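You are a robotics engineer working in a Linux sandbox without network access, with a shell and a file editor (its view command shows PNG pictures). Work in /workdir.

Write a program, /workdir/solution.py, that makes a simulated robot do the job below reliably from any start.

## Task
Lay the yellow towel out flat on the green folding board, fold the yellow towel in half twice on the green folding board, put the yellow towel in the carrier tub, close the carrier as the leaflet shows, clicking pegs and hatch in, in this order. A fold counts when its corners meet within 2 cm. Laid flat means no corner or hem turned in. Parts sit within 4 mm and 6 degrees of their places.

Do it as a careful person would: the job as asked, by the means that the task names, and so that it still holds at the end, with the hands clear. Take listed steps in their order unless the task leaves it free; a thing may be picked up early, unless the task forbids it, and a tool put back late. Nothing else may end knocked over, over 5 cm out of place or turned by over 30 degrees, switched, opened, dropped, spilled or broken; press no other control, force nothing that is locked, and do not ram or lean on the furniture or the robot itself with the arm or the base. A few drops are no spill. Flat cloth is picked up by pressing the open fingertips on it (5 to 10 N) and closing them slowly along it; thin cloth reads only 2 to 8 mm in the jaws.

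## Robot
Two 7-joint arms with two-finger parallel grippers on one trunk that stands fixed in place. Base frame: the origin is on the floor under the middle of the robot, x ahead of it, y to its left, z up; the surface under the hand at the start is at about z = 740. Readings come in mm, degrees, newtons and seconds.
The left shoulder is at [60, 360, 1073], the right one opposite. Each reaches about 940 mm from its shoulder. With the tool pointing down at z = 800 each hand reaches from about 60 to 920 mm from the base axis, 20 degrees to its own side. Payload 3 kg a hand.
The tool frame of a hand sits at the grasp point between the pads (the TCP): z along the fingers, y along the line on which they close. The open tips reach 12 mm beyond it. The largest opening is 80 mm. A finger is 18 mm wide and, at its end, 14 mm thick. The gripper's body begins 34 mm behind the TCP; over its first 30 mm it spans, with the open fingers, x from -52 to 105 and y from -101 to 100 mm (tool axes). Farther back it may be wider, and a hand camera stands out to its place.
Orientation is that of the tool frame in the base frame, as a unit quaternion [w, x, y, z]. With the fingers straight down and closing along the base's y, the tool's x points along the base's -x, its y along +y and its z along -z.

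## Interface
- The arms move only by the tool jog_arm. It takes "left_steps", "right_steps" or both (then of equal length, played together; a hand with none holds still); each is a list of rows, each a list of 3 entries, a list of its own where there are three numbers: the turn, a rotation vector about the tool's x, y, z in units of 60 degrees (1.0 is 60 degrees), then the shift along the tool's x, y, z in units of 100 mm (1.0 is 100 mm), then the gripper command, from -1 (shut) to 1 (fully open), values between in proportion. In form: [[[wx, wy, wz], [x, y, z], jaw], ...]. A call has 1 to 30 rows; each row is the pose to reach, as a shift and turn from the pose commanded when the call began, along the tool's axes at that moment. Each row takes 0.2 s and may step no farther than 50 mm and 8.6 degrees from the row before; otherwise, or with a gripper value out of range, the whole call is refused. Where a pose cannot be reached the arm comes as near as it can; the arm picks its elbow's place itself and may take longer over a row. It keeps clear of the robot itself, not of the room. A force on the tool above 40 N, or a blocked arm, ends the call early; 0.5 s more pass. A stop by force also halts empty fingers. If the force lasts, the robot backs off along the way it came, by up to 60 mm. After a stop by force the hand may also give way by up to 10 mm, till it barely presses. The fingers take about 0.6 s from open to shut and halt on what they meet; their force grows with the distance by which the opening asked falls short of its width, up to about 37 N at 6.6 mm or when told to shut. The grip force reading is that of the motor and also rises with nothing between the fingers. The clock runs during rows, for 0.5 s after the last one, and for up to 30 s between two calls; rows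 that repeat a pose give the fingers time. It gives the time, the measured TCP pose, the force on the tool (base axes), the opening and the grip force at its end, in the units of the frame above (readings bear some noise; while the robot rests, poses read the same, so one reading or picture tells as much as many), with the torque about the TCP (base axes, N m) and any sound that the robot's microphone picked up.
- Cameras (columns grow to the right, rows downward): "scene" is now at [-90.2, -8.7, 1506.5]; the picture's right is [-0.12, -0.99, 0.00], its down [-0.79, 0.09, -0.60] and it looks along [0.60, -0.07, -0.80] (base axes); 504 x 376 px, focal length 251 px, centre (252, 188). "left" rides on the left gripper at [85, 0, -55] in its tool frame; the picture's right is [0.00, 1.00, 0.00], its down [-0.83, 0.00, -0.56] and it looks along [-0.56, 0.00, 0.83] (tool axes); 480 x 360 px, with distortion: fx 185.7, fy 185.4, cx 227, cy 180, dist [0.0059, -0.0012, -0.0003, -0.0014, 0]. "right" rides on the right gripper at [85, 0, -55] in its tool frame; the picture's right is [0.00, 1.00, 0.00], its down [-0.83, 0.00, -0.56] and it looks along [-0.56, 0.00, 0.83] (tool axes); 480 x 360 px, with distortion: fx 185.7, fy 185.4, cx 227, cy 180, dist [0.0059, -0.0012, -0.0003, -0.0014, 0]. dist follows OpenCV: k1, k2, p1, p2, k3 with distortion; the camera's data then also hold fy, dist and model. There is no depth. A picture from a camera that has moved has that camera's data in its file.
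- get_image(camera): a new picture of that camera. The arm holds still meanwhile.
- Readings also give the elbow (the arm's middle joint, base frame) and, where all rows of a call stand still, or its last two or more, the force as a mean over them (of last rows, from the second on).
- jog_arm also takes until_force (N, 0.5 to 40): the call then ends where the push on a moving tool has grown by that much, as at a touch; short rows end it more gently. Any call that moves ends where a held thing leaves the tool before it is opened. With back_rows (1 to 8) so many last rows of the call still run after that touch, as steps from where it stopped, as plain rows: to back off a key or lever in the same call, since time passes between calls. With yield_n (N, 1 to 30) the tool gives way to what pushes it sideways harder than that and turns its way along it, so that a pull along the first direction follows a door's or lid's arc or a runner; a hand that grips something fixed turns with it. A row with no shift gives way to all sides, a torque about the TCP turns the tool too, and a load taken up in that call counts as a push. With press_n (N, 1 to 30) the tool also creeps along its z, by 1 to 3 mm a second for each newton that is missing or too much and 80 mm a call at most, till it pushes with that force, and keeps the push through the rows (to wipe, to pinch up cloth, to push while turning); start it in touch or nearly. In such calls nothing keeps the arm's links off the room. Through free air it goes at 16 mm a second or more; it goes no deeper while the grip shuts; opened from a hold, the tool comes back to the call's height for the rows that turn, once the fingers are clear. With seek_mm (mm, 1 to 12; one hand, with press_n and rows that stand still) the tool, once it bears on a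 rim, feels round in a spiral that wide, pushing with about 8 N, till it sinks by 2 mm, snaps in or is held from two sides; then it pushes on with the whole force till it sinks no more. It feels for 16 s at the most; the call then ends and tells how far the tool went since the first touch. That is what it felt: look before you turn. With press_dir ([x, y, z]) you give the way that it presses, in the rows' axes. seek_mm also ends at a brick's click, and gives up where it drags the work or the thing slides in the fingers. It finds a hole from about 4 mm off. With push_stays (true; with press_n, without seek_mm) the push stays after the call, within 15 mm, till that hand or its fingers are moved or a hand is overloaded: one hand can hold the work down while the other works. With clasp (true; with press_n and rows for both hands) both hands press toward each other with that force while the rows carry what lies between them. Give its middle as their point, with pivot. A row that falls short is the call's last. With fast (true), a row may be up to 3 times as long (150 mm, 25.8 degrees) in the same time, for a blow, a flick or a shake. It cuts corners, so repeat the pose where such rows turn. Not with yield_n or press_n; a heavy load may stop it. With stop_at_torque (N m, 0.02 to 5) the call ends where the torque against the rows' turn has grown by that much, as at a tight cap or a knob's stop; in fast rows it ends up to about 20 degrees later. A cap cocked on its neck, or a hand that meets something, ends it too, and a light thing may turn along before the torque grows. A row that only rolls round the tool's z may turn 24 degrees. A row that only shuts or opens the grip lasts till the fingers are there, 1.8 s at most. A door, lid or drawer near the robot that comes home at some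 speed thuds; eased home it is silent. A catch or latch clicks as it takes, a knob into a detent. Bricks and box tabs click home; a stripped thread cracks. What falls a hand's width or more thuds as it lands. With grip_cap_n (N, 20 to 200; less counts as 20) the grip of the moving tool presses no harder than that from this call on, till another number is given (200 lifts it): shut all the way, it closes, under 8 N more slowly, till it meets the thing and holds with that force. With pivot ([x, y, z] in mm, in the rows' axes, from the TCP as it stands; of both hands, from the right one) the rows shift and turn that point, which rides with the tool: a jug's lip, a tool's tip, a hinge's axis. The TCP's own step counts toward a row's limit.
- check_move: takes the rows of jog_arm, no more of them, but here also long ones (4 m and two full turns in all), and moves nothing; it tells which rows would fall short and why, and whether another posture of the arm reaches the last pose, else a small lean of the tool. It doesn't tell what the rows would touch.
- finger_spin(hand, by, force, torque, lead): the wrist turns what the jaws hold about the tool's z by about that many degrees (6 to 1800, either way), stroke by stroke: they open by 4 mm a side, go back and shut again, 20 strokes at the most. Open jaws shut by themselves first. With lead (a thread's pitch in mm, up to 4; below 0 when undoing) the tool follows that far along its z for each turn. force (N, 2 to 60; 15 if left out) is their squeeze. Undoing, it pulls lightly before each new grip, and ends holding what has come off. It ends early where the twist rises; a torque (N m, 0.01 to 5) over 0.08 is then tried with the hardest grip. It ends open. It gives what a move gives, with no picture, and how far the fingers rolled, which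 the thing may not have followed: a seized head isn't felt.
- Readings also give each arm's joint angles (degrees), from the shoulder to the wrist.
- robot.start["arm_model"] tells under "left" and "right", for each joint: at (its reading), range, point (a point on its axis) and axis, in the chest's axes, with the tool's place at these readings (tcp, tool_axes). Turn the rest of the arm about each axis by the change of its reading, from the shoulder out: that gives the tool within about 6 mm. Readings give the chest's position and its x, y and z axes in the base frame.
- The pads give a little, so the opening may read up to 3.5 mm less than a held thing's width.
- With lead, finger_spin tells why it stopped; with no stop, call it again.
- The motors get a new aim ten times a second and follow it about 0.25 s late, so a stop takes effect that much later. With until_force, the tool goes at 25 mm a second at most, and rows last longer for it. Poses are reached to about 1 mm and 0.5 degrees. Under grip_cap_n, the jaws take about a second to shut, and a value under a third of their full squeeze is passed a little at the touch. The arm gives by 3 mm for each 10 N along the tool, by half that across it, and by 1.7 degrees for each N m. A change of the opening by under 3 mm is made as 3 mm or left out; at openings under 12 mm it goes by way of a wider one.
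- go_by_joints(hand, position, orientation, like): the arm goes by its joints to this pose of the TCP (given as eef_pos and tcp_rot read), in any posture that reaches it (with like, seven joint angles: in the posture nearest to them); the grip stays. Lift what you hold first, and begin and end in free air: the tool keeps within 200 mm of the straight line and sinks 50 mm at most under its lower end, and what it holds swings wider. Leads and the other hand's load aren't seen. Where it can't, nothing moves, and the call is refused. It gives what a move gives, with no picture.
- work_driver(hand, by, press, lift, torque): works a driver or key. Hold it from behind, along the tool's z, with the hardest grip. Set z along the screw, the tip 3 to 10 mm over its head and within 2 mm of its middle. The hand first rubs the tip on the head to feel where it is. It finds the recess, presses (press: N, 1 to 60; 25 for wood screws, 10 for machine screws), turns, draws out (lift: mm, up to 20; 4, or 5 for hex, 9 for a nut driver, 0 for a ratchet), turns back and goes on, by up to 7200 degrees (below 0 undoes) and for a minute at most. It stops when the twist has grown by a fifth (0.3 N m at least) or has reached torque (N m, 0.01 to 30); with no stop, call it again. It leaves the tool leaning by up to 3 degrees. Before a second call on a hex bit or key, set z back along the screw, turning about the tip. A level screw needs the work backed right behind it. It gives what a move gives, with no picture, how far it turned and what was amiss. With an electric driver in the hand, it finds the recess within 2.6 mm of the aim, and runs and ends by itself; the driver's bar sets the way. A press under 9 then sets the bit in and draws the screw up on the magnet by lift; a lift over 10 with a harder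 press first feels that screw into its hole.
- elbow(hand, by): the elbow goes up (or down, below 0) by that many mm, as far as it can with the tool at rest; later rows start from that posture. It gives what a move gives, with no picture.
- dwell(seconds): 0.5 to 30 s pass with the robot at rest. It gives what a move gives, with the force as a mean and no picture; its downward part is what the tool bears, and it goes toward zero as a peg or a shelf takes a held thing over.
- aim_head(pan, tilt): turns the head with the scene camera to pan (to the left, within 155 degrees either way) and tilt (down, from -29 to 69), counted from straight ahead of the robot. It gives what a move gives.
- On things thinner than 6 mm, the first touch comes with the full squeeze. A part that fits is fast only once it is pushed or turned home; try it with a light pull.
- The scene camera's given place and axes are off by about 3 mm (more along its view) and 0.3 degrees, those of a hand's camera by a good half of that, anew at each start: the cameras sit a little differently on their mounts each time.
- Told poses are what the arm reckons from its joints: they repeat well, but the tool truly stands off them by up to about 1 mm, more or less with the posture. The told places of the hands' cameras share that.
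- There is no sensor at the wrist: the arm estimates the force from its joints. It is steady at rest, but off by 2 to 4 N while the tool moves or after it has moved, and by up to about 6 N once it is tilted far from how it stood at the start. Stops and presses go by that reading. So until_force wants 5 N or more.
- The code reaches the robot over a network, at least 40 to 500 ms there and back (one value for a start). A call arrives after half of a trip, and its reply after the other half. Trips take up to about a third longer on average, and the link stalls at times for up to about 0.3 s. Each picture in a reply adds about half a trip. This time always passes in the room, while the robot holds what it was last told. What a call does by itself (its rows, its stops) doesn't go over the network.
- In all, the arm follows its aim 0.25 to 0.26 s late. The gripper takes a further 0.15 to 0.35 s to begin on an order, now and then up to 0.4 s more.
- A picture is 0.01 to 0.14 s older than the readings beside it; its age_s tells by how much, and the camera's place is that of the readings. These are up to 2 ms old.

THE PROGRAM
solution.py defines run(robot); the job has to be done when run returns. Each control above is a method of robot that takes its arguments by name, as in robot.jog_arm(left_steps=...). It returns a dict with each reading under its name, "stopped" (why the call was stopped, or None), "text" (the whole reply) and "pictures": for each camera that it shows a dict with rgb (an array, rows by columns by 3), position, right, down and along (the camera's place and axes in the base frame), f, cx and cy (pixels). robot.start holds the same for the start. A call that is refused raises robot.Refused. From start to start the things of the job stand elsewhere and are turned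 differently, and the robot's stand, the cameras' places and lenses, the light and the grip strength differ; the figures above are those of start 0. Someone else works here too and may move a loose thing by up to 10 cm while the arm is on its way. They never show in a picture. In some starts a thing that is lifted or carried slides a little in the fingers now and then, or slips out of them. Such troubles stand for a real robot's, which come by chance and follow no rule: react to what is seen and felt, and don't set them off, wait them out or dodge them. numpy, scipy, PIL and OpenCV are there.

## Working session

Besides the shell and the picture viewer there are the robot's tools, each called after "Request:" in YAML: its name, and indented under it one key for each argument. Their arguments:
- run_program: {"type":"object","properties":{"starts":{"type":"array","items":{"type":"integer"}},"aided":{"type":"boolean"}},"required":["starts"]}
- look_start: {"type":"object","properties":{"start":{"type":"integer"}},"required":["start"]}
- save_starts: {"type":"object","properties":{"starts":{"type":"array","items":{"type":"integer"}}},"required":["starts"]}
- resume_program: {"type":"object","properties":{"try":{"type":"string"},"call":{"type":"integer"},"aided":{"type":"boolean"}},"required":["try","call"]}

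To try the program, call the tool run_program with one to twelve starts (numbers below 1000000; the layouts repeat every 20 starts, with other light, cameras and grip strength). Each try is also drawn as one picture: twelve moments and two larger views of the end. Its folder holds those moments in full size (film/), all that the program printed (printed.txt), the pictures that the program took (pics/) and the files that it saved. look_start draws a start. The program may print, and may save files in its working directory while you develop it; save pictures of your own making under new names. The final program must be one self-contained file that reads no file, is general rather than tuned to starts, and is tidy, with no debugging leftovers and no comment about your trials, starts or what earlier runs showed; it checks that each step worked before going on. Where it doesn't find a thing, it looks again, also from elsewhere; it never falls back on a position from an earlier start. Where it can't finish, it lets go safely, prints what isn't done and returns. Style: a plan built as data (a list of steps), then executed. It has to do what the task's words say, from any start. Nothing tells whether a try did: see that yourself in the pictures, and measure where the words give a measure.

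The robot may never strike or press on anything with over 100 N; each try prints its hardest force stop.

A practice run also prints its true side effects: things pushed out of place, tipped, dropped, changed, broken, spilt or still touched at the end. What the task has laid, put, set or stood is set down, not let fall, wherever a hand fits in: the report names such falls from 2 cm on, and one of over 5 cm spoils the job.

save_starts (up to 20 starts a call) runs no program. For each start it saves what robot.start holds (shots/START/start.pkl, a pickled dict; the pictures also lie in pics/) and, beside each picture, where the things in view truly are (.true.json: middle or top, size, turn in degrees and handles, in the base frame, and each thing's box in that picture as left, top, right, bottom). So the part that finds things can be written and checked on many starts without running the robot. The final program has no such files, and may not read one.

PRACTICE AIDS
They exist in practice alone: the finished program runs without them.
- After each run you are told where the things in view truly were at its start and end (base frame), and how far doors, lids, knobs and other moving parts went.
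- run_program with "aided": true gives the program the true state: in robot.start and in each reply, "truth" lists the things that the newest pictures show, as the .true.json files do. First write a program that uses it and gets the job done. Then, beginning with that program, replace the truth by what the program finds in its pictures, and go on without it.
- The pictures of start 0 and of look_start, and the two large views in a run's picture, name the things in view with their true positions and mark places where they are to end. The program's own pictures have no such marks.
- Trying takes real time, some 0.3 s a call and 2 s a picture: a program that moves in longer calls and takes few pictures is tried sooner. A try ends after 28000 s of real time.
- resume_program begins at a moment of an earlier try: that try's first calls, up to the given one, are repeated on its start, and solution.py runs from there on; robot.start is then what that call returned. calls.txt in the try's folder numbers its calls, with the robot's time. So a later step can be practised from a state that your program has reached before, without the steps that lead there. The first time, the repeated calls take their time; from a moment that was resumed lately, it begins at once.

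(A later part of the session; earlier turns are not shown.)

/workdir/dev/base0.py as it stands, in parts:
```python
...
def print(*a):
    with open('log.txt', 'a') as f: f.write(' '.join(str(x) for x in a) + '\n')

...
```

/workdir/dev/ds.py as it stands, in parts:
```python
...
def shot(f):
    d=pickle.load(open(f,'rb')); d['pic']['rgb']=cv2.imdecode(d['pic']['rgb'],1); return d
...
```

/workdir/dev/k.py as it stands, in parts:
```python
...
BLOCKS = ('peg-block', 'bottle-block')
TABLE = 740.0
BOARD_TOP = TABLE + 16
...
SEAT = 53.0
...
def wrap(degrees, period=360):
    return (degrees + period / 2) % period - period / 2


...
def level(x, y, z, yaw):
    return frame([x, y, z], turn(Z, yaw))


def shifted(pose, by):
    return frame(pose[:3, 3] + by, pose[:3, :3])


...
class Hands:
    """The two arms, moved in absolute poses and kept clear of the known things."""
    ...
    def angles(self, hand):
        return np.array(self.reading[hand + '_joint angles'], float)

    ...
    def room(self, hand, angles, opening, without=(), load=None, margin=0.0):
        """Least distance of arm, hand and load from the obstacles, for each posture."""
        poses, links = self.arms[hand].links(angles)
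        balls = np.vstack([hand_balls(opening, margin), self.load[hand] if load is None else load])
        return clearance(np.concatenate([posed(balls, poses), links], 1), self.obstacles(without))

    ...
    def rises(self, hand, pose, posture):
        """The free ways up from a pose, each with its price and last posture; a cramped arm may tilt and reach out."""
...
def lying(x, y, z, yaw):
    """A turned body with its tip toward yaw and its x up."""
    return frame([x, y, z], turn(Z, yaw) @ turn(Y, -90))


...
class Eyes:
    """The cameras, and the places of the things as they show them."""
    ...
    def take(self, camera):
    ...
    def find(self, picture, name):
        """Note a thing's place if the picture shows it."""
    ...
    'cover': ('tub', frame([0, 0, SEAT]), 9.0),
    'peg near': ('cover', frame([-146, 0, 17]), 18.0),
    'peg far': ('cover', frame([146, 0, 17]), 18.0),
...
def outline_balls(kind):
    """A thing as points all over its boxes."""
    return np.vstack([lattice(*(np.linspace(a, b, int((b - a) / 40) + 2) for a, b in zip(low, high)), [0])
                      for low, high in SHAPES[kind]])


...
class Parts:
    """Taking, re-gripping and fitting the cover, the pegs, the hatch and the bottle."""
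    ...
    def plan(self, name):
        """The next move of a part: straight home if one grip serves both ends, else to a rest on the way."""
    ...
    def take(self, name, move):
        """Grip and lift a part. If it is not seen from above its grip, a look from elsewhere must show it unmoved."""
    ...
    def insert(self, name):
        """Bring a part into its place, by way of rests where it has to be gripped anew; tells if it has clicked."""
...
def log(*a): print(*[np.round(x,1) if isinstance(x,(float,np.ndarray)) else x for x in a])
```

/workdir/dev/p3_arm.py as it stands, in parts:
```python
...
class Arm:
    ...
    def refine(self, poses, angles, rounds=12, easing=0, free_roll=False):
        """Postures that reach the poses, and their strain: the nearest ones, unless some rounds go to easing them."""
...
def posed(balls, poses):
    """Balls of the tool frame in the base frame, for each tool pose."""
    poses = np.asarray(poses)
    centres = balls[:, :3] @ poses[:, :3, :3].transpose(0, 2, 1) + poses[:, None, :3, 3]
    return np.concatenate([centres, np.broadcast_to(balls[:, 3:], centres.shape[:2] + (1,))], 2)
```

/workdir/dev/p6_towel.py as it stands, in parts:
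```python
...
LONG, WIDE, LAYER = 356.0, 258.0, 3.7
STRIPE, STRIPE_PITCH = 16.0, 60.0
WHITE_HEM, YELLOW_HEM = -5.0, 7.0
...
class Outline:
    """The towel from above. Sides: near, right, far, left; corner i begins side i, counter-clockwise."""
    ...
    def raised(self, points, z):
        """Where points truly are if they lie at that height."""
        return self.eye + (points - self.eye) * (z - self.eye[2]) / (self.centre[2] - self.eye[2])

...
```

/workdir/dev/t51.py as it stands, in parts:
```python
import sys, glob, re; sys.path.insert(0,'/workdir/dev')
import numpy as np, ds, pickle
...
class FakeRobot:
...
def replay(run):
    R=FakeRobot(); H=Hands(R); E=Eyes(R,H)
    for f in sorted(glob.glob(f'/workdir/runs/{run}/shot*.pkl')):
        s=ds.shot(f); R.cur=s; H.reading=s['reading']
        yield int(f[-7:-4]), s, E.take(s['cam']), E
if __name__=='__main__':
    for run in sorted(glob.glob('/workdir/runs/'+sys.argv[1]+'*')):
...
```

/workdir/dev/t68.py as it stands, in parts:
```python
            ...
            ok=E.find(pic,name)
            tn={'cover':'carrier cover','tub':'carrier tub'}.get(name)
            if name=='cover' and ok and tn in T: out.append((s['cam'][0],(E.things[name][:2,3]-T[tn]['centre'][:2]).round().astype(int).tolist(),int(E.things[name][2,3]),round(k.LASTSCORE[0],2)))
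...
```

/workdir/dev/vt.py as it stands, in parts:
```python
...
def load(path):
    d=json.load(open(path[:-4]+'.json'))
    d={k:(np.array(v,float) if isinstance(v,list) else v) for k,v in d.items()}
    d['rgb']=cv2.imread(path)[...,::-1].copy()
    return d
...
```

```bash
cd /workdir/dev; cat p3_arm.py; cat > t80.py <<'EOF'
import sys, glob; sys.path.insert(0,'/workdir/dev')
from t51 import *
def world(run, upto):
    T={}
    for f in sorted(glob.glob(f'/workdir/runs/{run}/shot*.pkl')):
        if int(f[-7:-4])>upto: break
        s=ds.shot(f)
        for t in s['truth'] or []:
            if 'centre' in t and 'top' not in t: T[t['name']]=t
    R=FakeRobot(); H=Hands(R); E=Eyes(R,H); H.reading=dict(s['reading'])
    for n,s2,pic,E2 in replay(run):
        for name in ['leaflet',*BLOCKS,'board','hatch','bottle']: E2.find(pic,name)
        if n>12: break
    H.things.update(E2.things)
    c=T['carrier cover']; H.things['cover']=level(*c['centre'][:2],TABLE+SEAT,c['yaw']+90); H.things['tub']=level(*c['centre'][:2],TABLE,c['yaw']+90)
    return H,E,Parts(H,E),T
if __name__=='__main__':
    H,E,P,T=world('061_start152',264)
    print({k:v[:3,3].round() for k,v in H.things.items()})
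    H.things['peg near']=lying(557.5,299.5,876,90)
    m=P.plan('peg near'); print(m.take.angles.round(), m.put.angles.round())
    h=m.hand; H.load[h]=posed(outline_balls('peg'), [np.linalg.inv(m.grip.pose)])[0]; del H.things['peg near']; H.grip[h]=0
    p=shifted(m.take.pose,45*Z); a=H.arms[h].refine(p[None],m.take.angles[None])[0][0]
    g=shifted(m.put.pose,40*Z); b=H.arms[h].refine(g[None],m.put.angles[None])[0][0]
    for pose,ang in ((p,a),(g,b)):
        print(H.room(h,ang[None],0)); print([(round(pr),w[-1][:3,3].round().tolist(),x.round().tolist()) for pr,w,x in H.rises(h,pose,ang)])
EOF
python3 t80.py
```

```text
# ---------------------------------------------------------------- arms and obstacles

class Arm:
    """Kinematics of one arm, for many postures at once."""

    def __init__(self, model, chest):
        self.zero = np.array(model['at'], float)
        self.low, self.high = np.array(model['range'], float).T
        self.low[3], self.high[3] = ELBOW_RANGE
        self.points = carry(chest, model['point'])
        self.axes = unit(model['axis']) @ chest[:3, :3].T
        axes = Rotation.from_matrix(np.array(model['tool_axes'], float).T).as_matrix()
        self.tool = chest @ frame(model['tcp'], axes)

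    def forward(self, angles):
        """Tool poses, and a point and the axis of each joint."""
        moved = np.tile(np.eye(4), (len(angles), 1, 1))
        points, axes = [], []
        for point, axis, angle in zip(self.points, self.axes, np.radians(angles - self.zero).T):
            points.append(moved[:, :3, :3] @ point + moved[:, :3, 3])
            axes.append(moved[:, :3, :3] @ axis)
            skew = np.cross(np.eye(3), axis)
            joint = np.tile(np.eye(4), (len(angles), 1, 1))
            joint[:, :3, :3] += (np.sin(angle)[:, None, None] * skew
                                 + (1 - np.cos(angle))[:, None, None] * (skew @ skew))
            joint[:, :3, 3] = point - joint[:, :3, :3] @ point
            moved = moved @ joint
        return moved @ self.tool, np.stack(points, 1), np.stack(axes, 1)

    def strain(self, angles):
        """How awkward postures are, and the slope of that."""
        under = np.clip(1 - (angles - self.low) / JOINT_ROOM, 0, None)
        over = np.clip(1 - (self.high - angles) / JOINT_ROOM, 0, None)
        twist = np.array([0, 0, 0.4, 0, 0.2, 0, 0]) / 90 ** 2
        cost = (2 * under ** 2 + 2 * over ** 2 + twist * angles ** 2).sum(1)
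        return cost, 4 * (over - under) / JOINT_ROOM + 2 * twist * angles

    def refine(self, poses, angles, rounds=12, easing=0, free_roll=False):
        """Postures that reach the poses, and their strain: the nearest ones, unless some rounds go to easing them."""
        low, high = self.low + 1, self.high - 1
        if free_roll:
            low[6], high[6] = -np.inf, np.inf
        for count in range(rounds):
            reached, points, axes = self.forward(angles)
            swing = poses[:, :3, :3] @ reached[:, :3, :3].transpose(0, 2, 1)
            error = np.hstack([(poses[:, :3, 3] - reached[:, :3, 3]) / 200, rotation_vectors(swing)])
            levers = np.cross(axes, reached[:, None, :3, 3] - points) / 200
            jacobian = np.concatenate([levers, axes], 2).transpose(0, 2, 1)
            ease = np.clip(-2.0 * self.strain(angles)[1], -0.15, 0.15) * (count < easing)
            rest = error[..., None] - jacobian @ ease[..., None]
            gram = jacobian @ jacobian.transpose(0, 2, 1) + 0.004 * np.eye(6)
            step = ease + (jacobian.transpose(0, 2, 1) @ np.linalg.solve(gram, rest))[..., 0]
            step /= np.maximum(1, np.abs(step).max(1, keepdims=True) / 0.6)
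            angles = np.clip(angles + np.degrees(step), low, high)
        apart = np.linalg.norm(points[:, 4] - self.points[1] * [1, -1, 1], axis=1) - OTHER_SHOULDER_ROOM
        nimble = np.linalg.svd(jacobian * np.repeat([0.2, 1], 3)[:, None], compute_uv=False)[:, -1]
        cost = self.strain(angles)[0] + np.clip(1 - apart / 25, 0, 1) ** 2 + (NEAR_SINGULAR / (nimble + 1e-9)) ** 2
        return angles, np.where((np.linalg.norm(error, axis=1) < 0.004) & (apart > 0), cost, np.inf)

    def postures(self, poses):
        """From each of the usual postures in turn, one that reaches each pose, and its strain."""
        out = poses[:, :3, 3] - self.points[0]
        facing = np.degrees(np.arctan2(out[:, 1], out[:, 0])) * np.sign(self.axes[0, 2])
        seeds = np.concatenate([np.array(seed, float) + np.outer(facing, np.eye(7)[0]) for seed in POSTURES])
        targets = np.concatenate([poses] * len(POSTURES))
        angles, _ = self.refine(targets, seeds, 8, free_roll=True)
        middle = (self.low[6] + self.high[6]) / 2
        angles[:, 6] = middle + wrap(angles[:, 6] - middle)
        return self.refine(targets, angles, 20, easing=17)

    def solve(self, poses):
        """The easiest posture for each pose, and its strain (infinite out of reach)."""
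        return easiest(*self.postures(np.asarray(poses)))

    def links(self, angles):
        """Tool poses, and balls (x, y, z, radius) that hold the forearm and the wrist."""
        poses, points, _ = self.forward(angles)
        shares = np.linspace(0, 1, 6)[None, :, None]
        centres = points[:, 3, None] * (1 - shares) + points[:, 4, None] * shares
        return poses, np.concatenate([centres, np.full((len(angles), 6, 1), 68.0)], 2)


def easiest(angles, costs):
    """Of the postures found for each pose, the one that costs least."""
    costs = costs.reshape(len(POSTURES), -1)
    return angles.reshape(*costs.shape, 7)[costs.argmin(0), np.arange(costs.shape[1])], costs.min(0)


def hand_balls(opening, margin=0.0):
    """The hand as balls (x, y, z, radius) in the tool frame; the fingertips get no margin."""
    half = opening / 2
    tips = [lattice([-8, 8], side * (half + np.array([1, 13])), [0, 11], [1]) for side in (-1, 1)]
    parts = [lattice([-11, 11], side * (half + np.array([out - 10, out])), [z], [1])
             for side in (-1, 1) for out, z in ((21, -12), (29, -24))]
    parts += [lattice([-14, 14], np.linspace(-92, 92, 15), [-40], [6]),
              lattice([-14, 14], np.linspace(-96, 96, 9), [-56], [8]),
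              lattice([-22, 22], np.linspace(-90, 90, 7), [-80, -100], [11]),
              lattice([-49, -31], [-12, 12], [-48, -63, -78], [4]),
              lattice([0], [0], [-125, -160, -200], [50]),
              lattice([0], [0], [-240], [55])]
    parts += [lattice([x], [-11, 11], [z], [3]) for x, z in ((93, -50), (76, -62), (108, -68), (92, -80), (52, -82))]
    return np.vstack([np.vstack(tips), np.vstack(parts) + [0, 0, 0, margin]])


def box(pose, low, high):
    """An obstacle from two corners in a thing's frame: the way into its axes, and its half sizes."""
    low, high = np.array(low, float), np.array(high, float)
    return np.linalg.inv(pose @ frame((low + high) / 2)), (high - low) / 2


def clearance(balls, boxes):
    """Least distance from each set of balls to the boxes."""
    least = np.full(len(balls), np.inf)
    centres = balls[..., :3].reshape(-1, 3).T
    for inward, half in boxes:
        beyond = np.abs(inward[:3, :3] @ centres + inward[:3, 3:]) - half[:, None]
        distance = np.sqrt((np.maximum(beyond, 0) ** 2).sum(0)) + np.minimum(beyond.max(0), 0)
        least = np.minimum(least, (distance.reshape(balls.shape[:2]) - balls[..., 3]).min(1))
    return least


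def posed(balls, poses):
    """Balls of the tool frame in the base frame, for each tool pose."""
    poses = np.asarray(poses)
    centres = balls[:, :3] @ poses[:, :3, :3].transpose(0, 2, 1) + poses[:, None, :3, 3]
    return np.concatenate([centres, np.broadcast_to(balls[:, 3:], centres.shape[:2] + (1,))], 2)


{'leaflet': array([876.,  58., 740.]), 'peg-block': array([786., 261., 740.]), 'bottle-block': array([ 808., -139.,  740.]), 'board': array([568.,  48., 740.]), 'hatch': array([ 807., -170.,  782.]), 'bottle': array([762.,  74., 757.]), 'cover': array([597., 377., 793.]), 'tub': array([597., 377., 740.])}
PLAN peg near direct 3.1 best 3.1 left home take z [ 0  9 -3] 1.3 put z [ 3  0 -9] 1.8 w 20.0 40.0
[ 99.  79. -77. 117.  12.  70. 101.] [-105.   33.   84.  159.  -96.   23. -115.]
[35.5562934]
[(0, [558.0, 291.0, 926.0], [98.0, 79.0, -77.0, 121.0, 12.0, 64.0, 99.0]), (24, [558.0, 291.0, 943.0], [98.0, 79.0, -79.0, 122.0, 11.0, 65.0, 98.0]), (41, [558.0, 291.0, 960.0], [99.0, 78.0, -81.0, 122.0, 10.0, 65.0, 97.0]), (59, [558.0, 291.0, 977.0], [100.0, 77.0, -83.0, 122.0, 9.0, 66.0, 96.0]), (76, [558.0, 291.0, 994.0], [100.0, 77.0, -84.0, 122.0, 8.0, 67.0, 95.0]), (93, [558.0, 291.0, 1011.0], [100.0, 76.0, -86.0, 122.0, 8.0, 67.0, 93.0]), (110, [558.0, 291.0, 1028.0], [101.0, 76.0, -88.0, 122.0, 7.0, 68.0, 92.0]), (128, [558.0, 291.0, 1045.0], [101.0, 75.0, -90.0, 122.0, 6.0, 69.0, 91.0]), (145, [558.0, 291.0, 1062.0], [101.0, 74.0, -91.0, 121.0, 5.0, 70.0, 90.0]), (162, [558.0, 291.0, 1079.0], [102.0, 74.0, -93.0, 121.0, 4.0, 70.0, 89.0]), (180, [558.0, 291.0, 1096.0], [102.0, 73.0, -95.0, 120.0, 3.0, 71.0, 88.0])]
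[8.]
[(165, [446.0, 377.0, 859.0], [-104.0, 33.0, 82.0, 158.0, -98.0, 23.0, -113.0]), (153, [446.0, 377.0, 876.0], [-110.0, 31.0, 89.0, 160.0, -92.0, 23.0, -118.0]), (106, [446.0, 377.0, 893.0], [-116.0, 32.0, 96.0, 161.0, -86.0, 24.0, -123.0]), (97, [446.0, 377.0, 910.0], [-121.0, 35.0, 102.0, 162.0, -81.0, 27.0, -127.0]), (115, [446.0, 377.0, 927.0], [-125.0, 38.0, 107.0, 163.0, -77.0, 30.0, -131.0]), (133, [446.0, 377.0, 944.0], [-127.0, 42.0, 111.0, 163.0, -73.0, 34.0, -134.0]), (150, [446.0, 377.0, 961.0], [-129.0, 45.0, 115.0, 163.0, -70.0, 38.0, -136.0]), (167, [446.0, 377.0, 978.0], [-130.0, 48.0, 118.0, 163.0, -67.0, 41.0, -138.0]), (184, [446.0, 377.0, 995.0], [-131.0, 50.0, 121.0, 162.0, -64.0, 45.0, -139.0]), (201, [446.0, 377.0, 1012.0], [-131.0, 53.0, 123.0, 161.0, -62.0, 48.0, -141.0]), (218, [446.0, 377.0, 1029.0], [-132.0, 54.0, 126.0, 160.0, -59.0, 51.0, -142.0]), (235, [446.0, 377.0, 1046.0], [-132.0, 56.0, 128.0, 159.0, -57.0, 53.0, -143.0]), (252, [446.0, 377.0, 1063.0], [-131.0, 57.0, 130.0, 158.0, -55.0, 56.0, -144.0]), (269, [446.0, 377.0, 1080.0], [-131.0, 58.0, 132.0, 156.0, -53.0, 59.0, -144.0]), (286, [446.0, 377.0, 1097.0], [-131.0, 59.0, 134.0, 155.0, -51.0, 61.0, -145.0])]
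```

```bash
cd /workdir/dev; sed -n '/== bring the corners of the first/,/== put the towel/p' ../runs/061_start138/log.txt | grep -E 'picture|TRUE|LAYERS|AIM|TOP|SHAPE|==' | cut -c1-200; sed -n '/== fold the towel in half again/,/== bring/p' ../runs/061_start138/log.txt | cut -c1-150; cat zv.py | head -8
```

```text
== bring the corners of the first fold together 93
#100 picture left
SHAPE [[432,247],[448,-116],[573,-114],[561,255]] len [363,125,370,129] blunt [1.2,1.2,1.,1.1] hid 0.0 area 48.1
   TRUE2 B [[439,240],[449,-116]] T-B [[-4,6],[-1,9]]
LAYERS [432.2,239.6] 0.0 9.2 [444.,-105.9] 0.0 8.7
#118 picture left
SHAPE [[445,252],[450,-116],[574,-113],[566,256]] len [367,124,369,122] blunt [1.4,1.,1.,1.2] hid 0.0 area 47.4
   TRUE2 B [[442,241],[450,-115]] T-B [[6,10],[4,12]]
LAYERS [444.8,242.8] 6.5 9.8 [448.7,-101.] 0.0 12.9
== make room for the second fold 118
#123 picture right
#125 picture right
#127 picture right
#142 picture right
== fold the towel in half again 142
AIM [444.8,242.8] 6.5 [438.6,240.8]
== bring the corners of the second fold together 152
#159 picture left
SHAPE [[437,239],[425,69],[561,69],[564,251]] len [171,136,182,128] blunt [2.1,1.5,1.3,1.2] hid 0.0 area 24.6
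   TRUE4 BL [442,242,759] TL [6,10,6] TR [-3,-4,12] BR [-7,-11,18] GAP 24.7
TOP [436.7,236.,778.] 7.2 9.2 miss [1.9,4.8,0.] crease [557.7,241.5,790.] [1.3,12.4,0.]
== put the towel in the tub 159
== fold the towel in half again 142
AIM [444.8,242.8] 6.5 [438.6,240.8]
#143 t324 jog r [568.2,-331.4,949.8] F [0,1,-2] op 59.8 g 0 J [8,22,-6,104,4,88,0]  
#144 t329 go_ r [503.,-93.5,907.5] F [0,0,1] op 59.8 g 0 J [8,9,22,136,4,33,-154]  
#145 t330 jog r [503.,-93.7,822.4] F [0,-1,2] op 59.8 g 0 J [13,21,16,136,-2,22,-151]  
#146 t332 jog r [502.2,-93.4,776.4] F [0,-1,1] op 59.8 g 0 J [15,28,14,134,-5,16,-149]  
#147 t334 jog r [502.5,-93.4,772.8] F [-1,-2,6] op 59.8 g 0 J [15,29,14,134,-5,15,-149]  {'press_n': 7}
#148 t339 jog r [502.7,-74.5,772.1] F [-1,-5,7] op 7.4 g 22 J [6,32,23,134,-1,11,-155]  {'press_n': 7}
#149 t341 jog r [501.8,-60.4,788.9] F [0,-1,1] op 6.9 g 20 J [24,28,9,129,-10,23,-139]  
#150 t346 jog r [488.6,187.,792.8] F [1,1,2] op 6.9 g 19 J [41,48,13,90,-14,44,-121]  
#151 t349 jog r [488.7,186.6,791.6] F [0,1,1] op 44.9 g 0 J [41,48,13,90,-14,44,-121]  
#152 t351 jog r [489.4,185.8,861.2] F [-1,0,0] op 44.9 g 0 J [41,41,13,92,-11,49,-122]  
== bring the corners of the second fold together 152
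#!/usr/bin/env python3
"""zv.py cols half res z run:shot:x:y ... -> v/a.png, rectified from above (ahead is up), true corners marked"""
import sys, glob; sys.path.insert(0,'/workdir/dev')
import cv2, numpy as np, ds, vt
cols,half,res,z=int(sys.argv[1]),float(sys.argv[2]),float(sys.argv[3]),float(sys.argv[4]); ims=[]
for a in sys.argv[5:]:
    r,n,*c=a.split(':'); s=ds.shot(glob.glob(f'/workdir/runs/{r}')[0]+f'/shot{int(n):03d}.pkl'); p={k:(np.array(v,float) if k!='rgb' and k!='model' else v) for k,v in s['pic'].items()}
    C=np.array([x for x in s['truth'] if x['name']=='yellow towel' and 'own_corners' in x][0]['own_corners'])
```

```bash
cd /workdir/dev; python3 zv.py 3 140 2 775 061_start138:159:495:160 061_start138:118:500:160 061_start152:166:560:170
```

```text
(no output)
```

View /workdir/v/a.png

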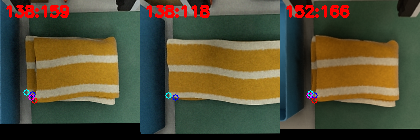

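```bash
cd /workdir/dev; python3 zv.py 3 120 0.45 775 061_start138:159:495:160 061_start124:124:520:60 061_start152:166:560:170
```

```text
(no output)
```

View /workdir/v/a.png

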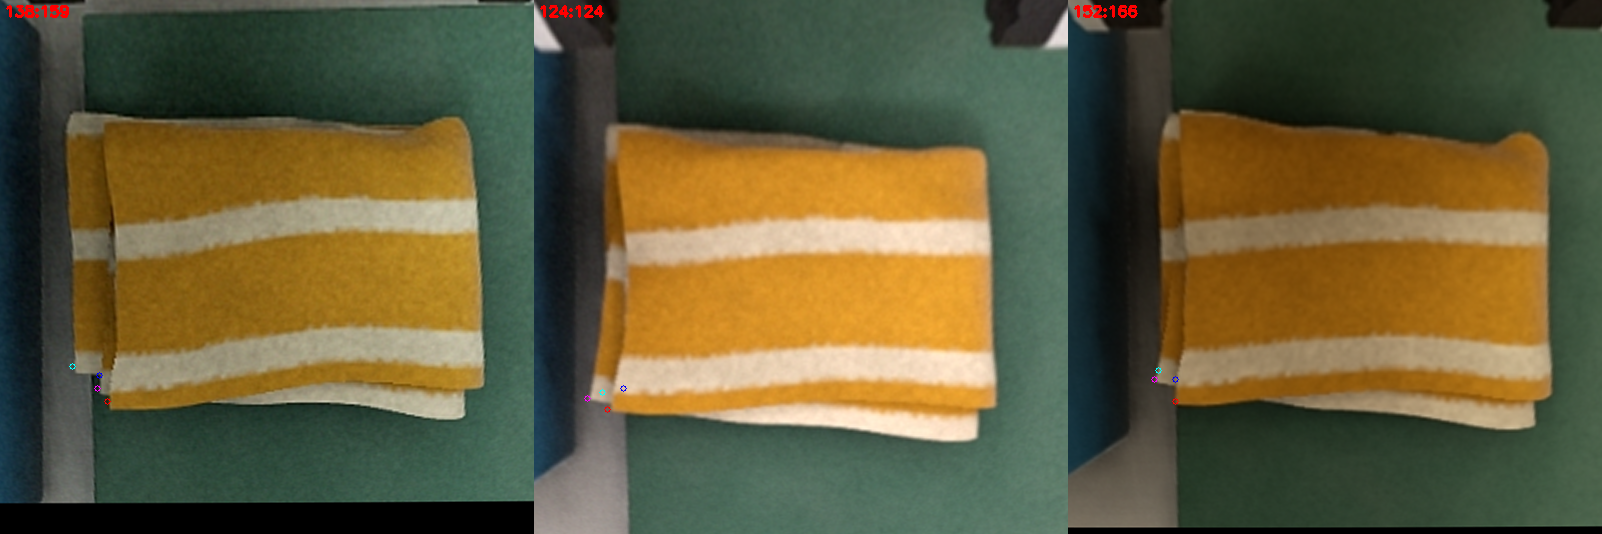

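```bash
cd /workdir/dev; cat > t81.py <<'EOF'
import sys, glob, re, pickle, os; sys.path.insert(0,'/workdir/dev')
from t51 import *
def build():
    out=[]
    for run in sorted(glob.glob('/workdir/runs/0[4-9]*')):
        name=run.split('/')[-1]
        if int(name[:3])<45 or not os.path.exists(run+'/log.txt'): continue
        L=open(run+'/log.txt').read().split('\n'); n=None; step=''
        for i,l in enumerate(L):
            m=re.match(r'#(\d+) picture',l)
            if m: n=int(m.group(1))
            if l.startswith('=='): step=l
            if l.startswith('SHAPE') and i+1<len(L) and ('TRUE4' in L[i+1] or 'TRUE2' in L[i+1]):
                kind='tub' if 'lies in the tub' in step else 4 if 'TRUE4' in L[i+1] else 2
                if 'put the towel' in step: continue
                s=ds.shot(f'{run}/shot{n:03d}.pkl'); T=s['truth']
                tw=[x for x in T if x['name']=='yellow towel' and 'own_corners' in x]
                b=[x for x in T if x['name']==('carrier tub' if kind=='tub' else 'green folding board') and 'yaw' in x]
                if not tw or not b: continue
                b=b[0]; c=b.get('centre',b.get('top'))
                out.append(dict(run=name,n=n,kind=kind,C=np.array(tw[0]['own_corners']),mid=np.array(tw[0]['centre']),base=level(c[0],c[1],TABLE,wrap(b['yaw']+90,180))))
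    return out
def data(kind):
    f=f'/tmp/d81_{kind}.pkl'
    if not os.path.exists(f):
        out=[]
        for o in build():
            if o['kind']!=kind: continue
            R=FakeRobot(); H=Hands(R); E=Eyes(R,H)
            s=ds.shot(f"/workdir/runs/{o['run']}/shot{o['n']:03d}.pkl"); R.cur=s; H.reading=s['reading']; pic=E.take(s['cam'])
            base=o['base']
            if kind=='tub':
                side=np.sign((o['C'].mean(0)-o['mid'])[1]); o['spin']=-90*side
            try: sh=Outline(pic,'tub' if kind=='tub' else 'board',base,(TABLE+4 if kind=='tub' else BOARD_TOP)+LAYER*(2 if kind==2 else 4),*([o['spin']] if kind=='tub' else []))
            except Trouble as e: print(o['run'],e); continue
            sh.points=sh.points.astype(np.float32); out.append((o,sh.__dict__))
        pickle.dump(out,open(f,'wb'))
    for o,d in pickle.load(open(f,'rb')):
        sh=Outline.__new__(Outline); sh.__dict__.update(d); yield o,sh
if __name__=='__main__':
    for k in (2,4): print(k,len(list(data(k))))
EOF
time python3 t81.py
```

```text
2 135
045_start105 the towel is not to be seen on the board
060_start105 the towel is not to be seen on the board
4 138
real	1m6.380s
user	1m26.690s
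sys	0m8.649s
```

```bash
cd /workdir/dev; cat > t82.py <<'EOF'
import sys; sys.path.insert(0,'/workdir/dev')
from t81 import *
def variants(self, hem, z, end=0):
    out = self.normals[3 - 2 * end]
    depths, inside = self.points @ self.ahead, (self.corners[end] - self.points) @ out
    def matches(edge, chosen, depth):
        behind = depths[chosen] - edge
        return ((behind - hem) % STRIPE_PITCH < STRIPE) != self.yellow[chosen], (behind > 1) & (behind < depth)
    strip, near = (inside > 20) & (inside < 38), inside < 38
    edge = max(depths[strip].min() + np.arange(-6, 40, 0.5), key=lambda edge: np.logical_and(*matches(edge, strip, 90)).sum())
    res={}
    def corner(top): return self.raised(self.corners[end] + (edge - self.corners[end] @ self.ahead) * self.ahead - top * out, z)
    for depth in (33,90):
        agree, band = matches(edge, near, depth)
        columns = np.histogram(inside[near][agree & band], np.arange(-12, 39, 2))[0]/(2*(depth-1))
        if depth==33: res['old']=corner(38 - 2 * np.clip(2*columns - 1, 0, 0.7).sum() / 0.7)
        for lo,hi in ((0.6,0.85),(0.7,0.85),(0.75,0.9)):
            res[depth,lo,hi]=corner(38-2*np.clip((columns-lo)/(hi-lo),0,1).sum())
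        for t in (0.7,0.78,0.84):
            res[depth,'cp',t]=corner(38-2*np.argmax(np.concatenate([[0],np.cumsum(columns[::-1]-t)])))
        for t in (0.1,0.15,0.2):
            lev=np.median(columns[-9:])
            res[depth,'rel',t]=corner(38-2*np.argmax(np.concatenate([[0],np.cumsum(columns[::-1]-lev+t)])))
    return res, columns
if __name__=='__main__':
    E={}
    for o,sh in data(4):
        res,cols=variants(sh,YELLOW_HEM,BOARD_TOP+22)
        for k,c in res.items(): E.setdefault(k,[]).append([(c-o['C'][0])@sh.left,(c-o['C'][0])@sh.ahead])
    for k,e in E.items():
        e=np.array(e); print(k,np.median(e,0).round(1),e.std(0).round(1),np.percentile(e[:,0],[0,5,25,75,95,100]).round(1))
EOF
python3 t82.py
```

```text
old [-0.2  2.7] [3.5 1.4] [-5.9 -3.4 -2.   1.6  8.8 11.7]
(33, 0.6, 0.85) [-1.1  2.7] [3.  1.4] [-6.7 -4.7 -3.2  0.2  5.3  8.7]
(33, 0.7, 0.85) [-1.9  2.7] [2.5 1.4] [-8.6 -5.7 -4.1 -0.5  1.5  5.7]
(33, 0.75, 0.9) [-4.8  2.7] [3.  1.4] [-13.8  -9.7  -6.5  -2.5  -0.    0.9]
(33, 'cp', 0.7) [-0.8  2.7] [3.6 1.4] [-7.  -5.  -3.6  0.9  4.  14.1]
(33, 'cp', 0.78) [-2.   2.7] [2.8 1.4] [-7.8 -6.  -4.1 -0.4  1.6 11.4]
(33, 'cp', 0.84) [-3.   2.7] [3.8 1.4] [-17.6 -13.5  -5.1  -1.3   0.7   1.5]
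(33, 'rel', 0.1) [-2.3  2.7] [3.1 1.4] [-17.   -6.8  -4.3  -0.8   1.3   2. ]
(33, 'rel', 0.15) [-1.3  2.7] [3.6 1.4] [-13.6  -6.   -4.1  -0.1   2.   13.2]
(33, 'rel', 0.2) [-0.9  2.7] [3.9 1.4] [-7.  -5.2 -3.4  0.9  5.2 19. ]
(90, 0.6, 0.85) [-1.5  2.7] [4.7 1.4] [-7.3 -6.1 -3.9  1.5 10.3 14. ]
(90, 0.7, 0.85) [-2.5  2.7] [4.1 1.4] [-7.6 -6.3 -4.9  0.2  7.1 12.4]
(90, 0.75, 0.9) [-3.4  2.7] [3.2 1.4] [-8.2 -6.8 -5.6 -1.2  2.   9.3]
(90, 'cp', 0.7) [-1.5  2.7] [6.  1.4] [-7.8 -6.2 -4.3  1.5 13.6 20.5]
(90, 'cp', 0.78) [-3.   2.7] [4.7 1.4] [-7.8 -6.3 -4.9 -0.7  6.3 17.2]
(90, 'cp', 0.84) [-3.8  2.7] [2.5 1.4] [-8.9 -6.9 -5.6 -1.5  0.4  2.5]
(90, 'rel', 0.1) [-3.9  2.7] [3.  1.4] [-8.9 -6.9 -5.8 -2.2  0.4 17. ]
(90, 'rel', 0.15) [-3.   2.7] [4.5 1.4] [-7.8 -6.3 -4.9 -0.9  2.5 19. ]
(90, 'rel', 0.2) [-2.7  2.7] [5.8 1.4] [-7.8 -6.3 -4.8  0.8 13.3 20.9]
```

```bash
cd /workdir/dev; cat > t83.py <<'EOF'
import sys; sys.path.insert(0,'/workdir/dev')
from t82 import *
rows=[]
for o,sh in data(4):
    res,cols=variants(sh,YELLOW_HEM,BOARD_TOP+22); C=o['C']
    c=res[33,0.7,0.85]; c2=res[90,'cp',0.84]
    flat=sh.raised(sh.points[sh.yellow],BOARD_TOP+12)
    d=(flat-c)@sh.ahead; u=flat@sh.left
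    outer=np.percentile(u[(d>0)&(d<40)&(u>u.max()-45)],99)
    tl=(C[1:]@sh.left).max(); br=C[0]@sh.left
    rows.append([tl-br, outer-c@sh.left, outer-c2@sh.left, outer-tl, c@sh.left-br, c2@sh.left-br,(C[2]-C[0])@sh.ahead])
rows=np.array(rows)
for j in (1,2):
    e=rows[:,j]-rows[:,0]; print(np.median(e).round(1),e.std().round(1),np.percentile(e,[0,5,25,75,95,100]).round(1))
print(np.median(rows[:,3]),rows[:,3].std(),np.corrcoef(rows[:,3],rows[:,4])[0,1])
print(rows[np.argsort(-rows[:,0])][:30].round(1))
EOF
python3 t83.py
```

```text
2.5 4.0 [-7.9 -2.4  0.9  7.3  9.3 10. ]
3.9 3.7 [-5.8  0.2  2.1  8.6 10.7 11.8]
1.634408919343059 3.017329316393994 -0.023847648317010976
[[29.7 25.  31.3 -2.6  2.1 -4.2 -2.4]
 [26.3 20.8 27.5 -1.9  3.5 -3.2  1.2]
 [26.2 18.7 28.4 -1.8  5.7 -4.   1.2]
 [26.2 18.3 27.8 -2.5  5.4 -4.1  1.2]
 [26.2 19.2 29.  -1.9  5.1 -4.7  1.3]
 [24.2 22.8 23.7 -2.7 -1.3 -2.3  3.5]
 [23.2 20.8 24.1 -3.1 -0.7 -4.   3.6]
 [22.7 21.8 23.2 -2.5 -1.6 -3.  -3.1]
 [22.7 23.6 26.   0.6 -0.3 -2.7  7. ]
 [22.7 32.7 32.6  5.3 -4.7 -4.7 -4.3]
 [21.8 29.5 29.7  5.6 -2.  -2.3 -4.3]
 [21.6 20.5 20.7  0.4  1.4  1.3 -5.6]
 [21.6 19.  23.2 -3.5 -0.9 -5.1 -5.6]
 [21.4 23.8 27.6  3.4  1.  -2.8 -8.6]
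 [21.2 23.  23.4 -1.4 -3.2 -3.6 12.8]
 [20.3 21.  21.   1.6  1.   0.9  4.8]
 [19.  25.  27.6  2.3 -3.8 -6.4 -1.3]
 [17.6 19.3 17.9 -2.5 -4.2 -2.7 -2.9]
 [17.4 15.3 19.  -2.2 -0.1 -3.8  9.3]
 [14.6 19.9 19.9  6.8  1.5  1.4 -4.7]
 [14.5 15.5 15.3  0.4 -0.7 -0.4 -1.5]
 [14.3 16.1 15.3  0.7 -1.1 -0.3  9.5]
 [14.3 16.3 15.9  3.6  1.6  2.   4.1]
 [14.1 14.8 14.8  0.2 -0.5 -0.5 10.7]
 [14.1 15.3 17.2  2.5  1.3 -0.6  0.6]
 [14.  20.7 22.2  4.9 -1.8 -3.3 -0. ]
 [14.  20.5 22.8  2.1 -4.4 -6.7 -0.6]
 [13.8 22.1 24.6  4.2 -4.1 -6.6 -3.2]
 [13.8 22.9 23.1  5.6 -3.5 -3.8 -3.2]
 [13.6 14.7 18.4 -1.2 -2.4 -6.   2.4]]
```

```bash
cd /workdir/dev; cat > t84.py <<'EOF'
import sys; sys.path.insert(0,'/workdir/dev')
from t82 import *
for end,z,ti,bi in ((0,18,2,1),(1,9.5,3,0)):
    E={}
    for o,sh in data(2):
        res,cols=variants(sh,WHITE_HEM,BOARD_TOP+z,end)
        for k in ('old',(33,0.6,0.85),(33,0.7,0.85)):
            c=res[k]; E.setdefault(k,[]).append([(c-o['C'][ti])@sh.left,(c-o['C'][bi])@sh.left])
    for k,e in E.items():
        e=np.array(e); print(end,k,np.median(e,0).round(1),e.std(0).round(1),np.percentile(e[:,0],[0,5,25,75,95,100]).round(1))
EOF
python3 t84.py
```

```text
0 old [-4.6  3. ] [4.7 6.4] [-39.3 -11.5  -6.5  -2.9  -1.1   2.7]
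0 (33, 0.6, 0.85) [-4.8  2.8] [5.2 6.4] [-43.6 -13.3  -6.7  -3.1  -1.4   2.7]
0 (33, 0.7, 0.85) [-5.   2.6] [5.9 6.5] [-49.5 -15.8  -7.1  -3.6  -1.7   2.7]
1 old [ 3.  13.9] [ 7.6 10. ] [-48.5  -2.1   1.8   4.1   5.4  46.1]
1 (33, 0.6, 0.85) [ 3.3 14.2] [ 7.8 10.2] [-47.9  -0.9   2.2   4.4   6.2  53.3]
1 (33, 0.7, 0.85) [ 3.7 14.6] [ 7.7 10.3] [-46.5  -0.1   2.6   4.9   7.2  56.1]
```

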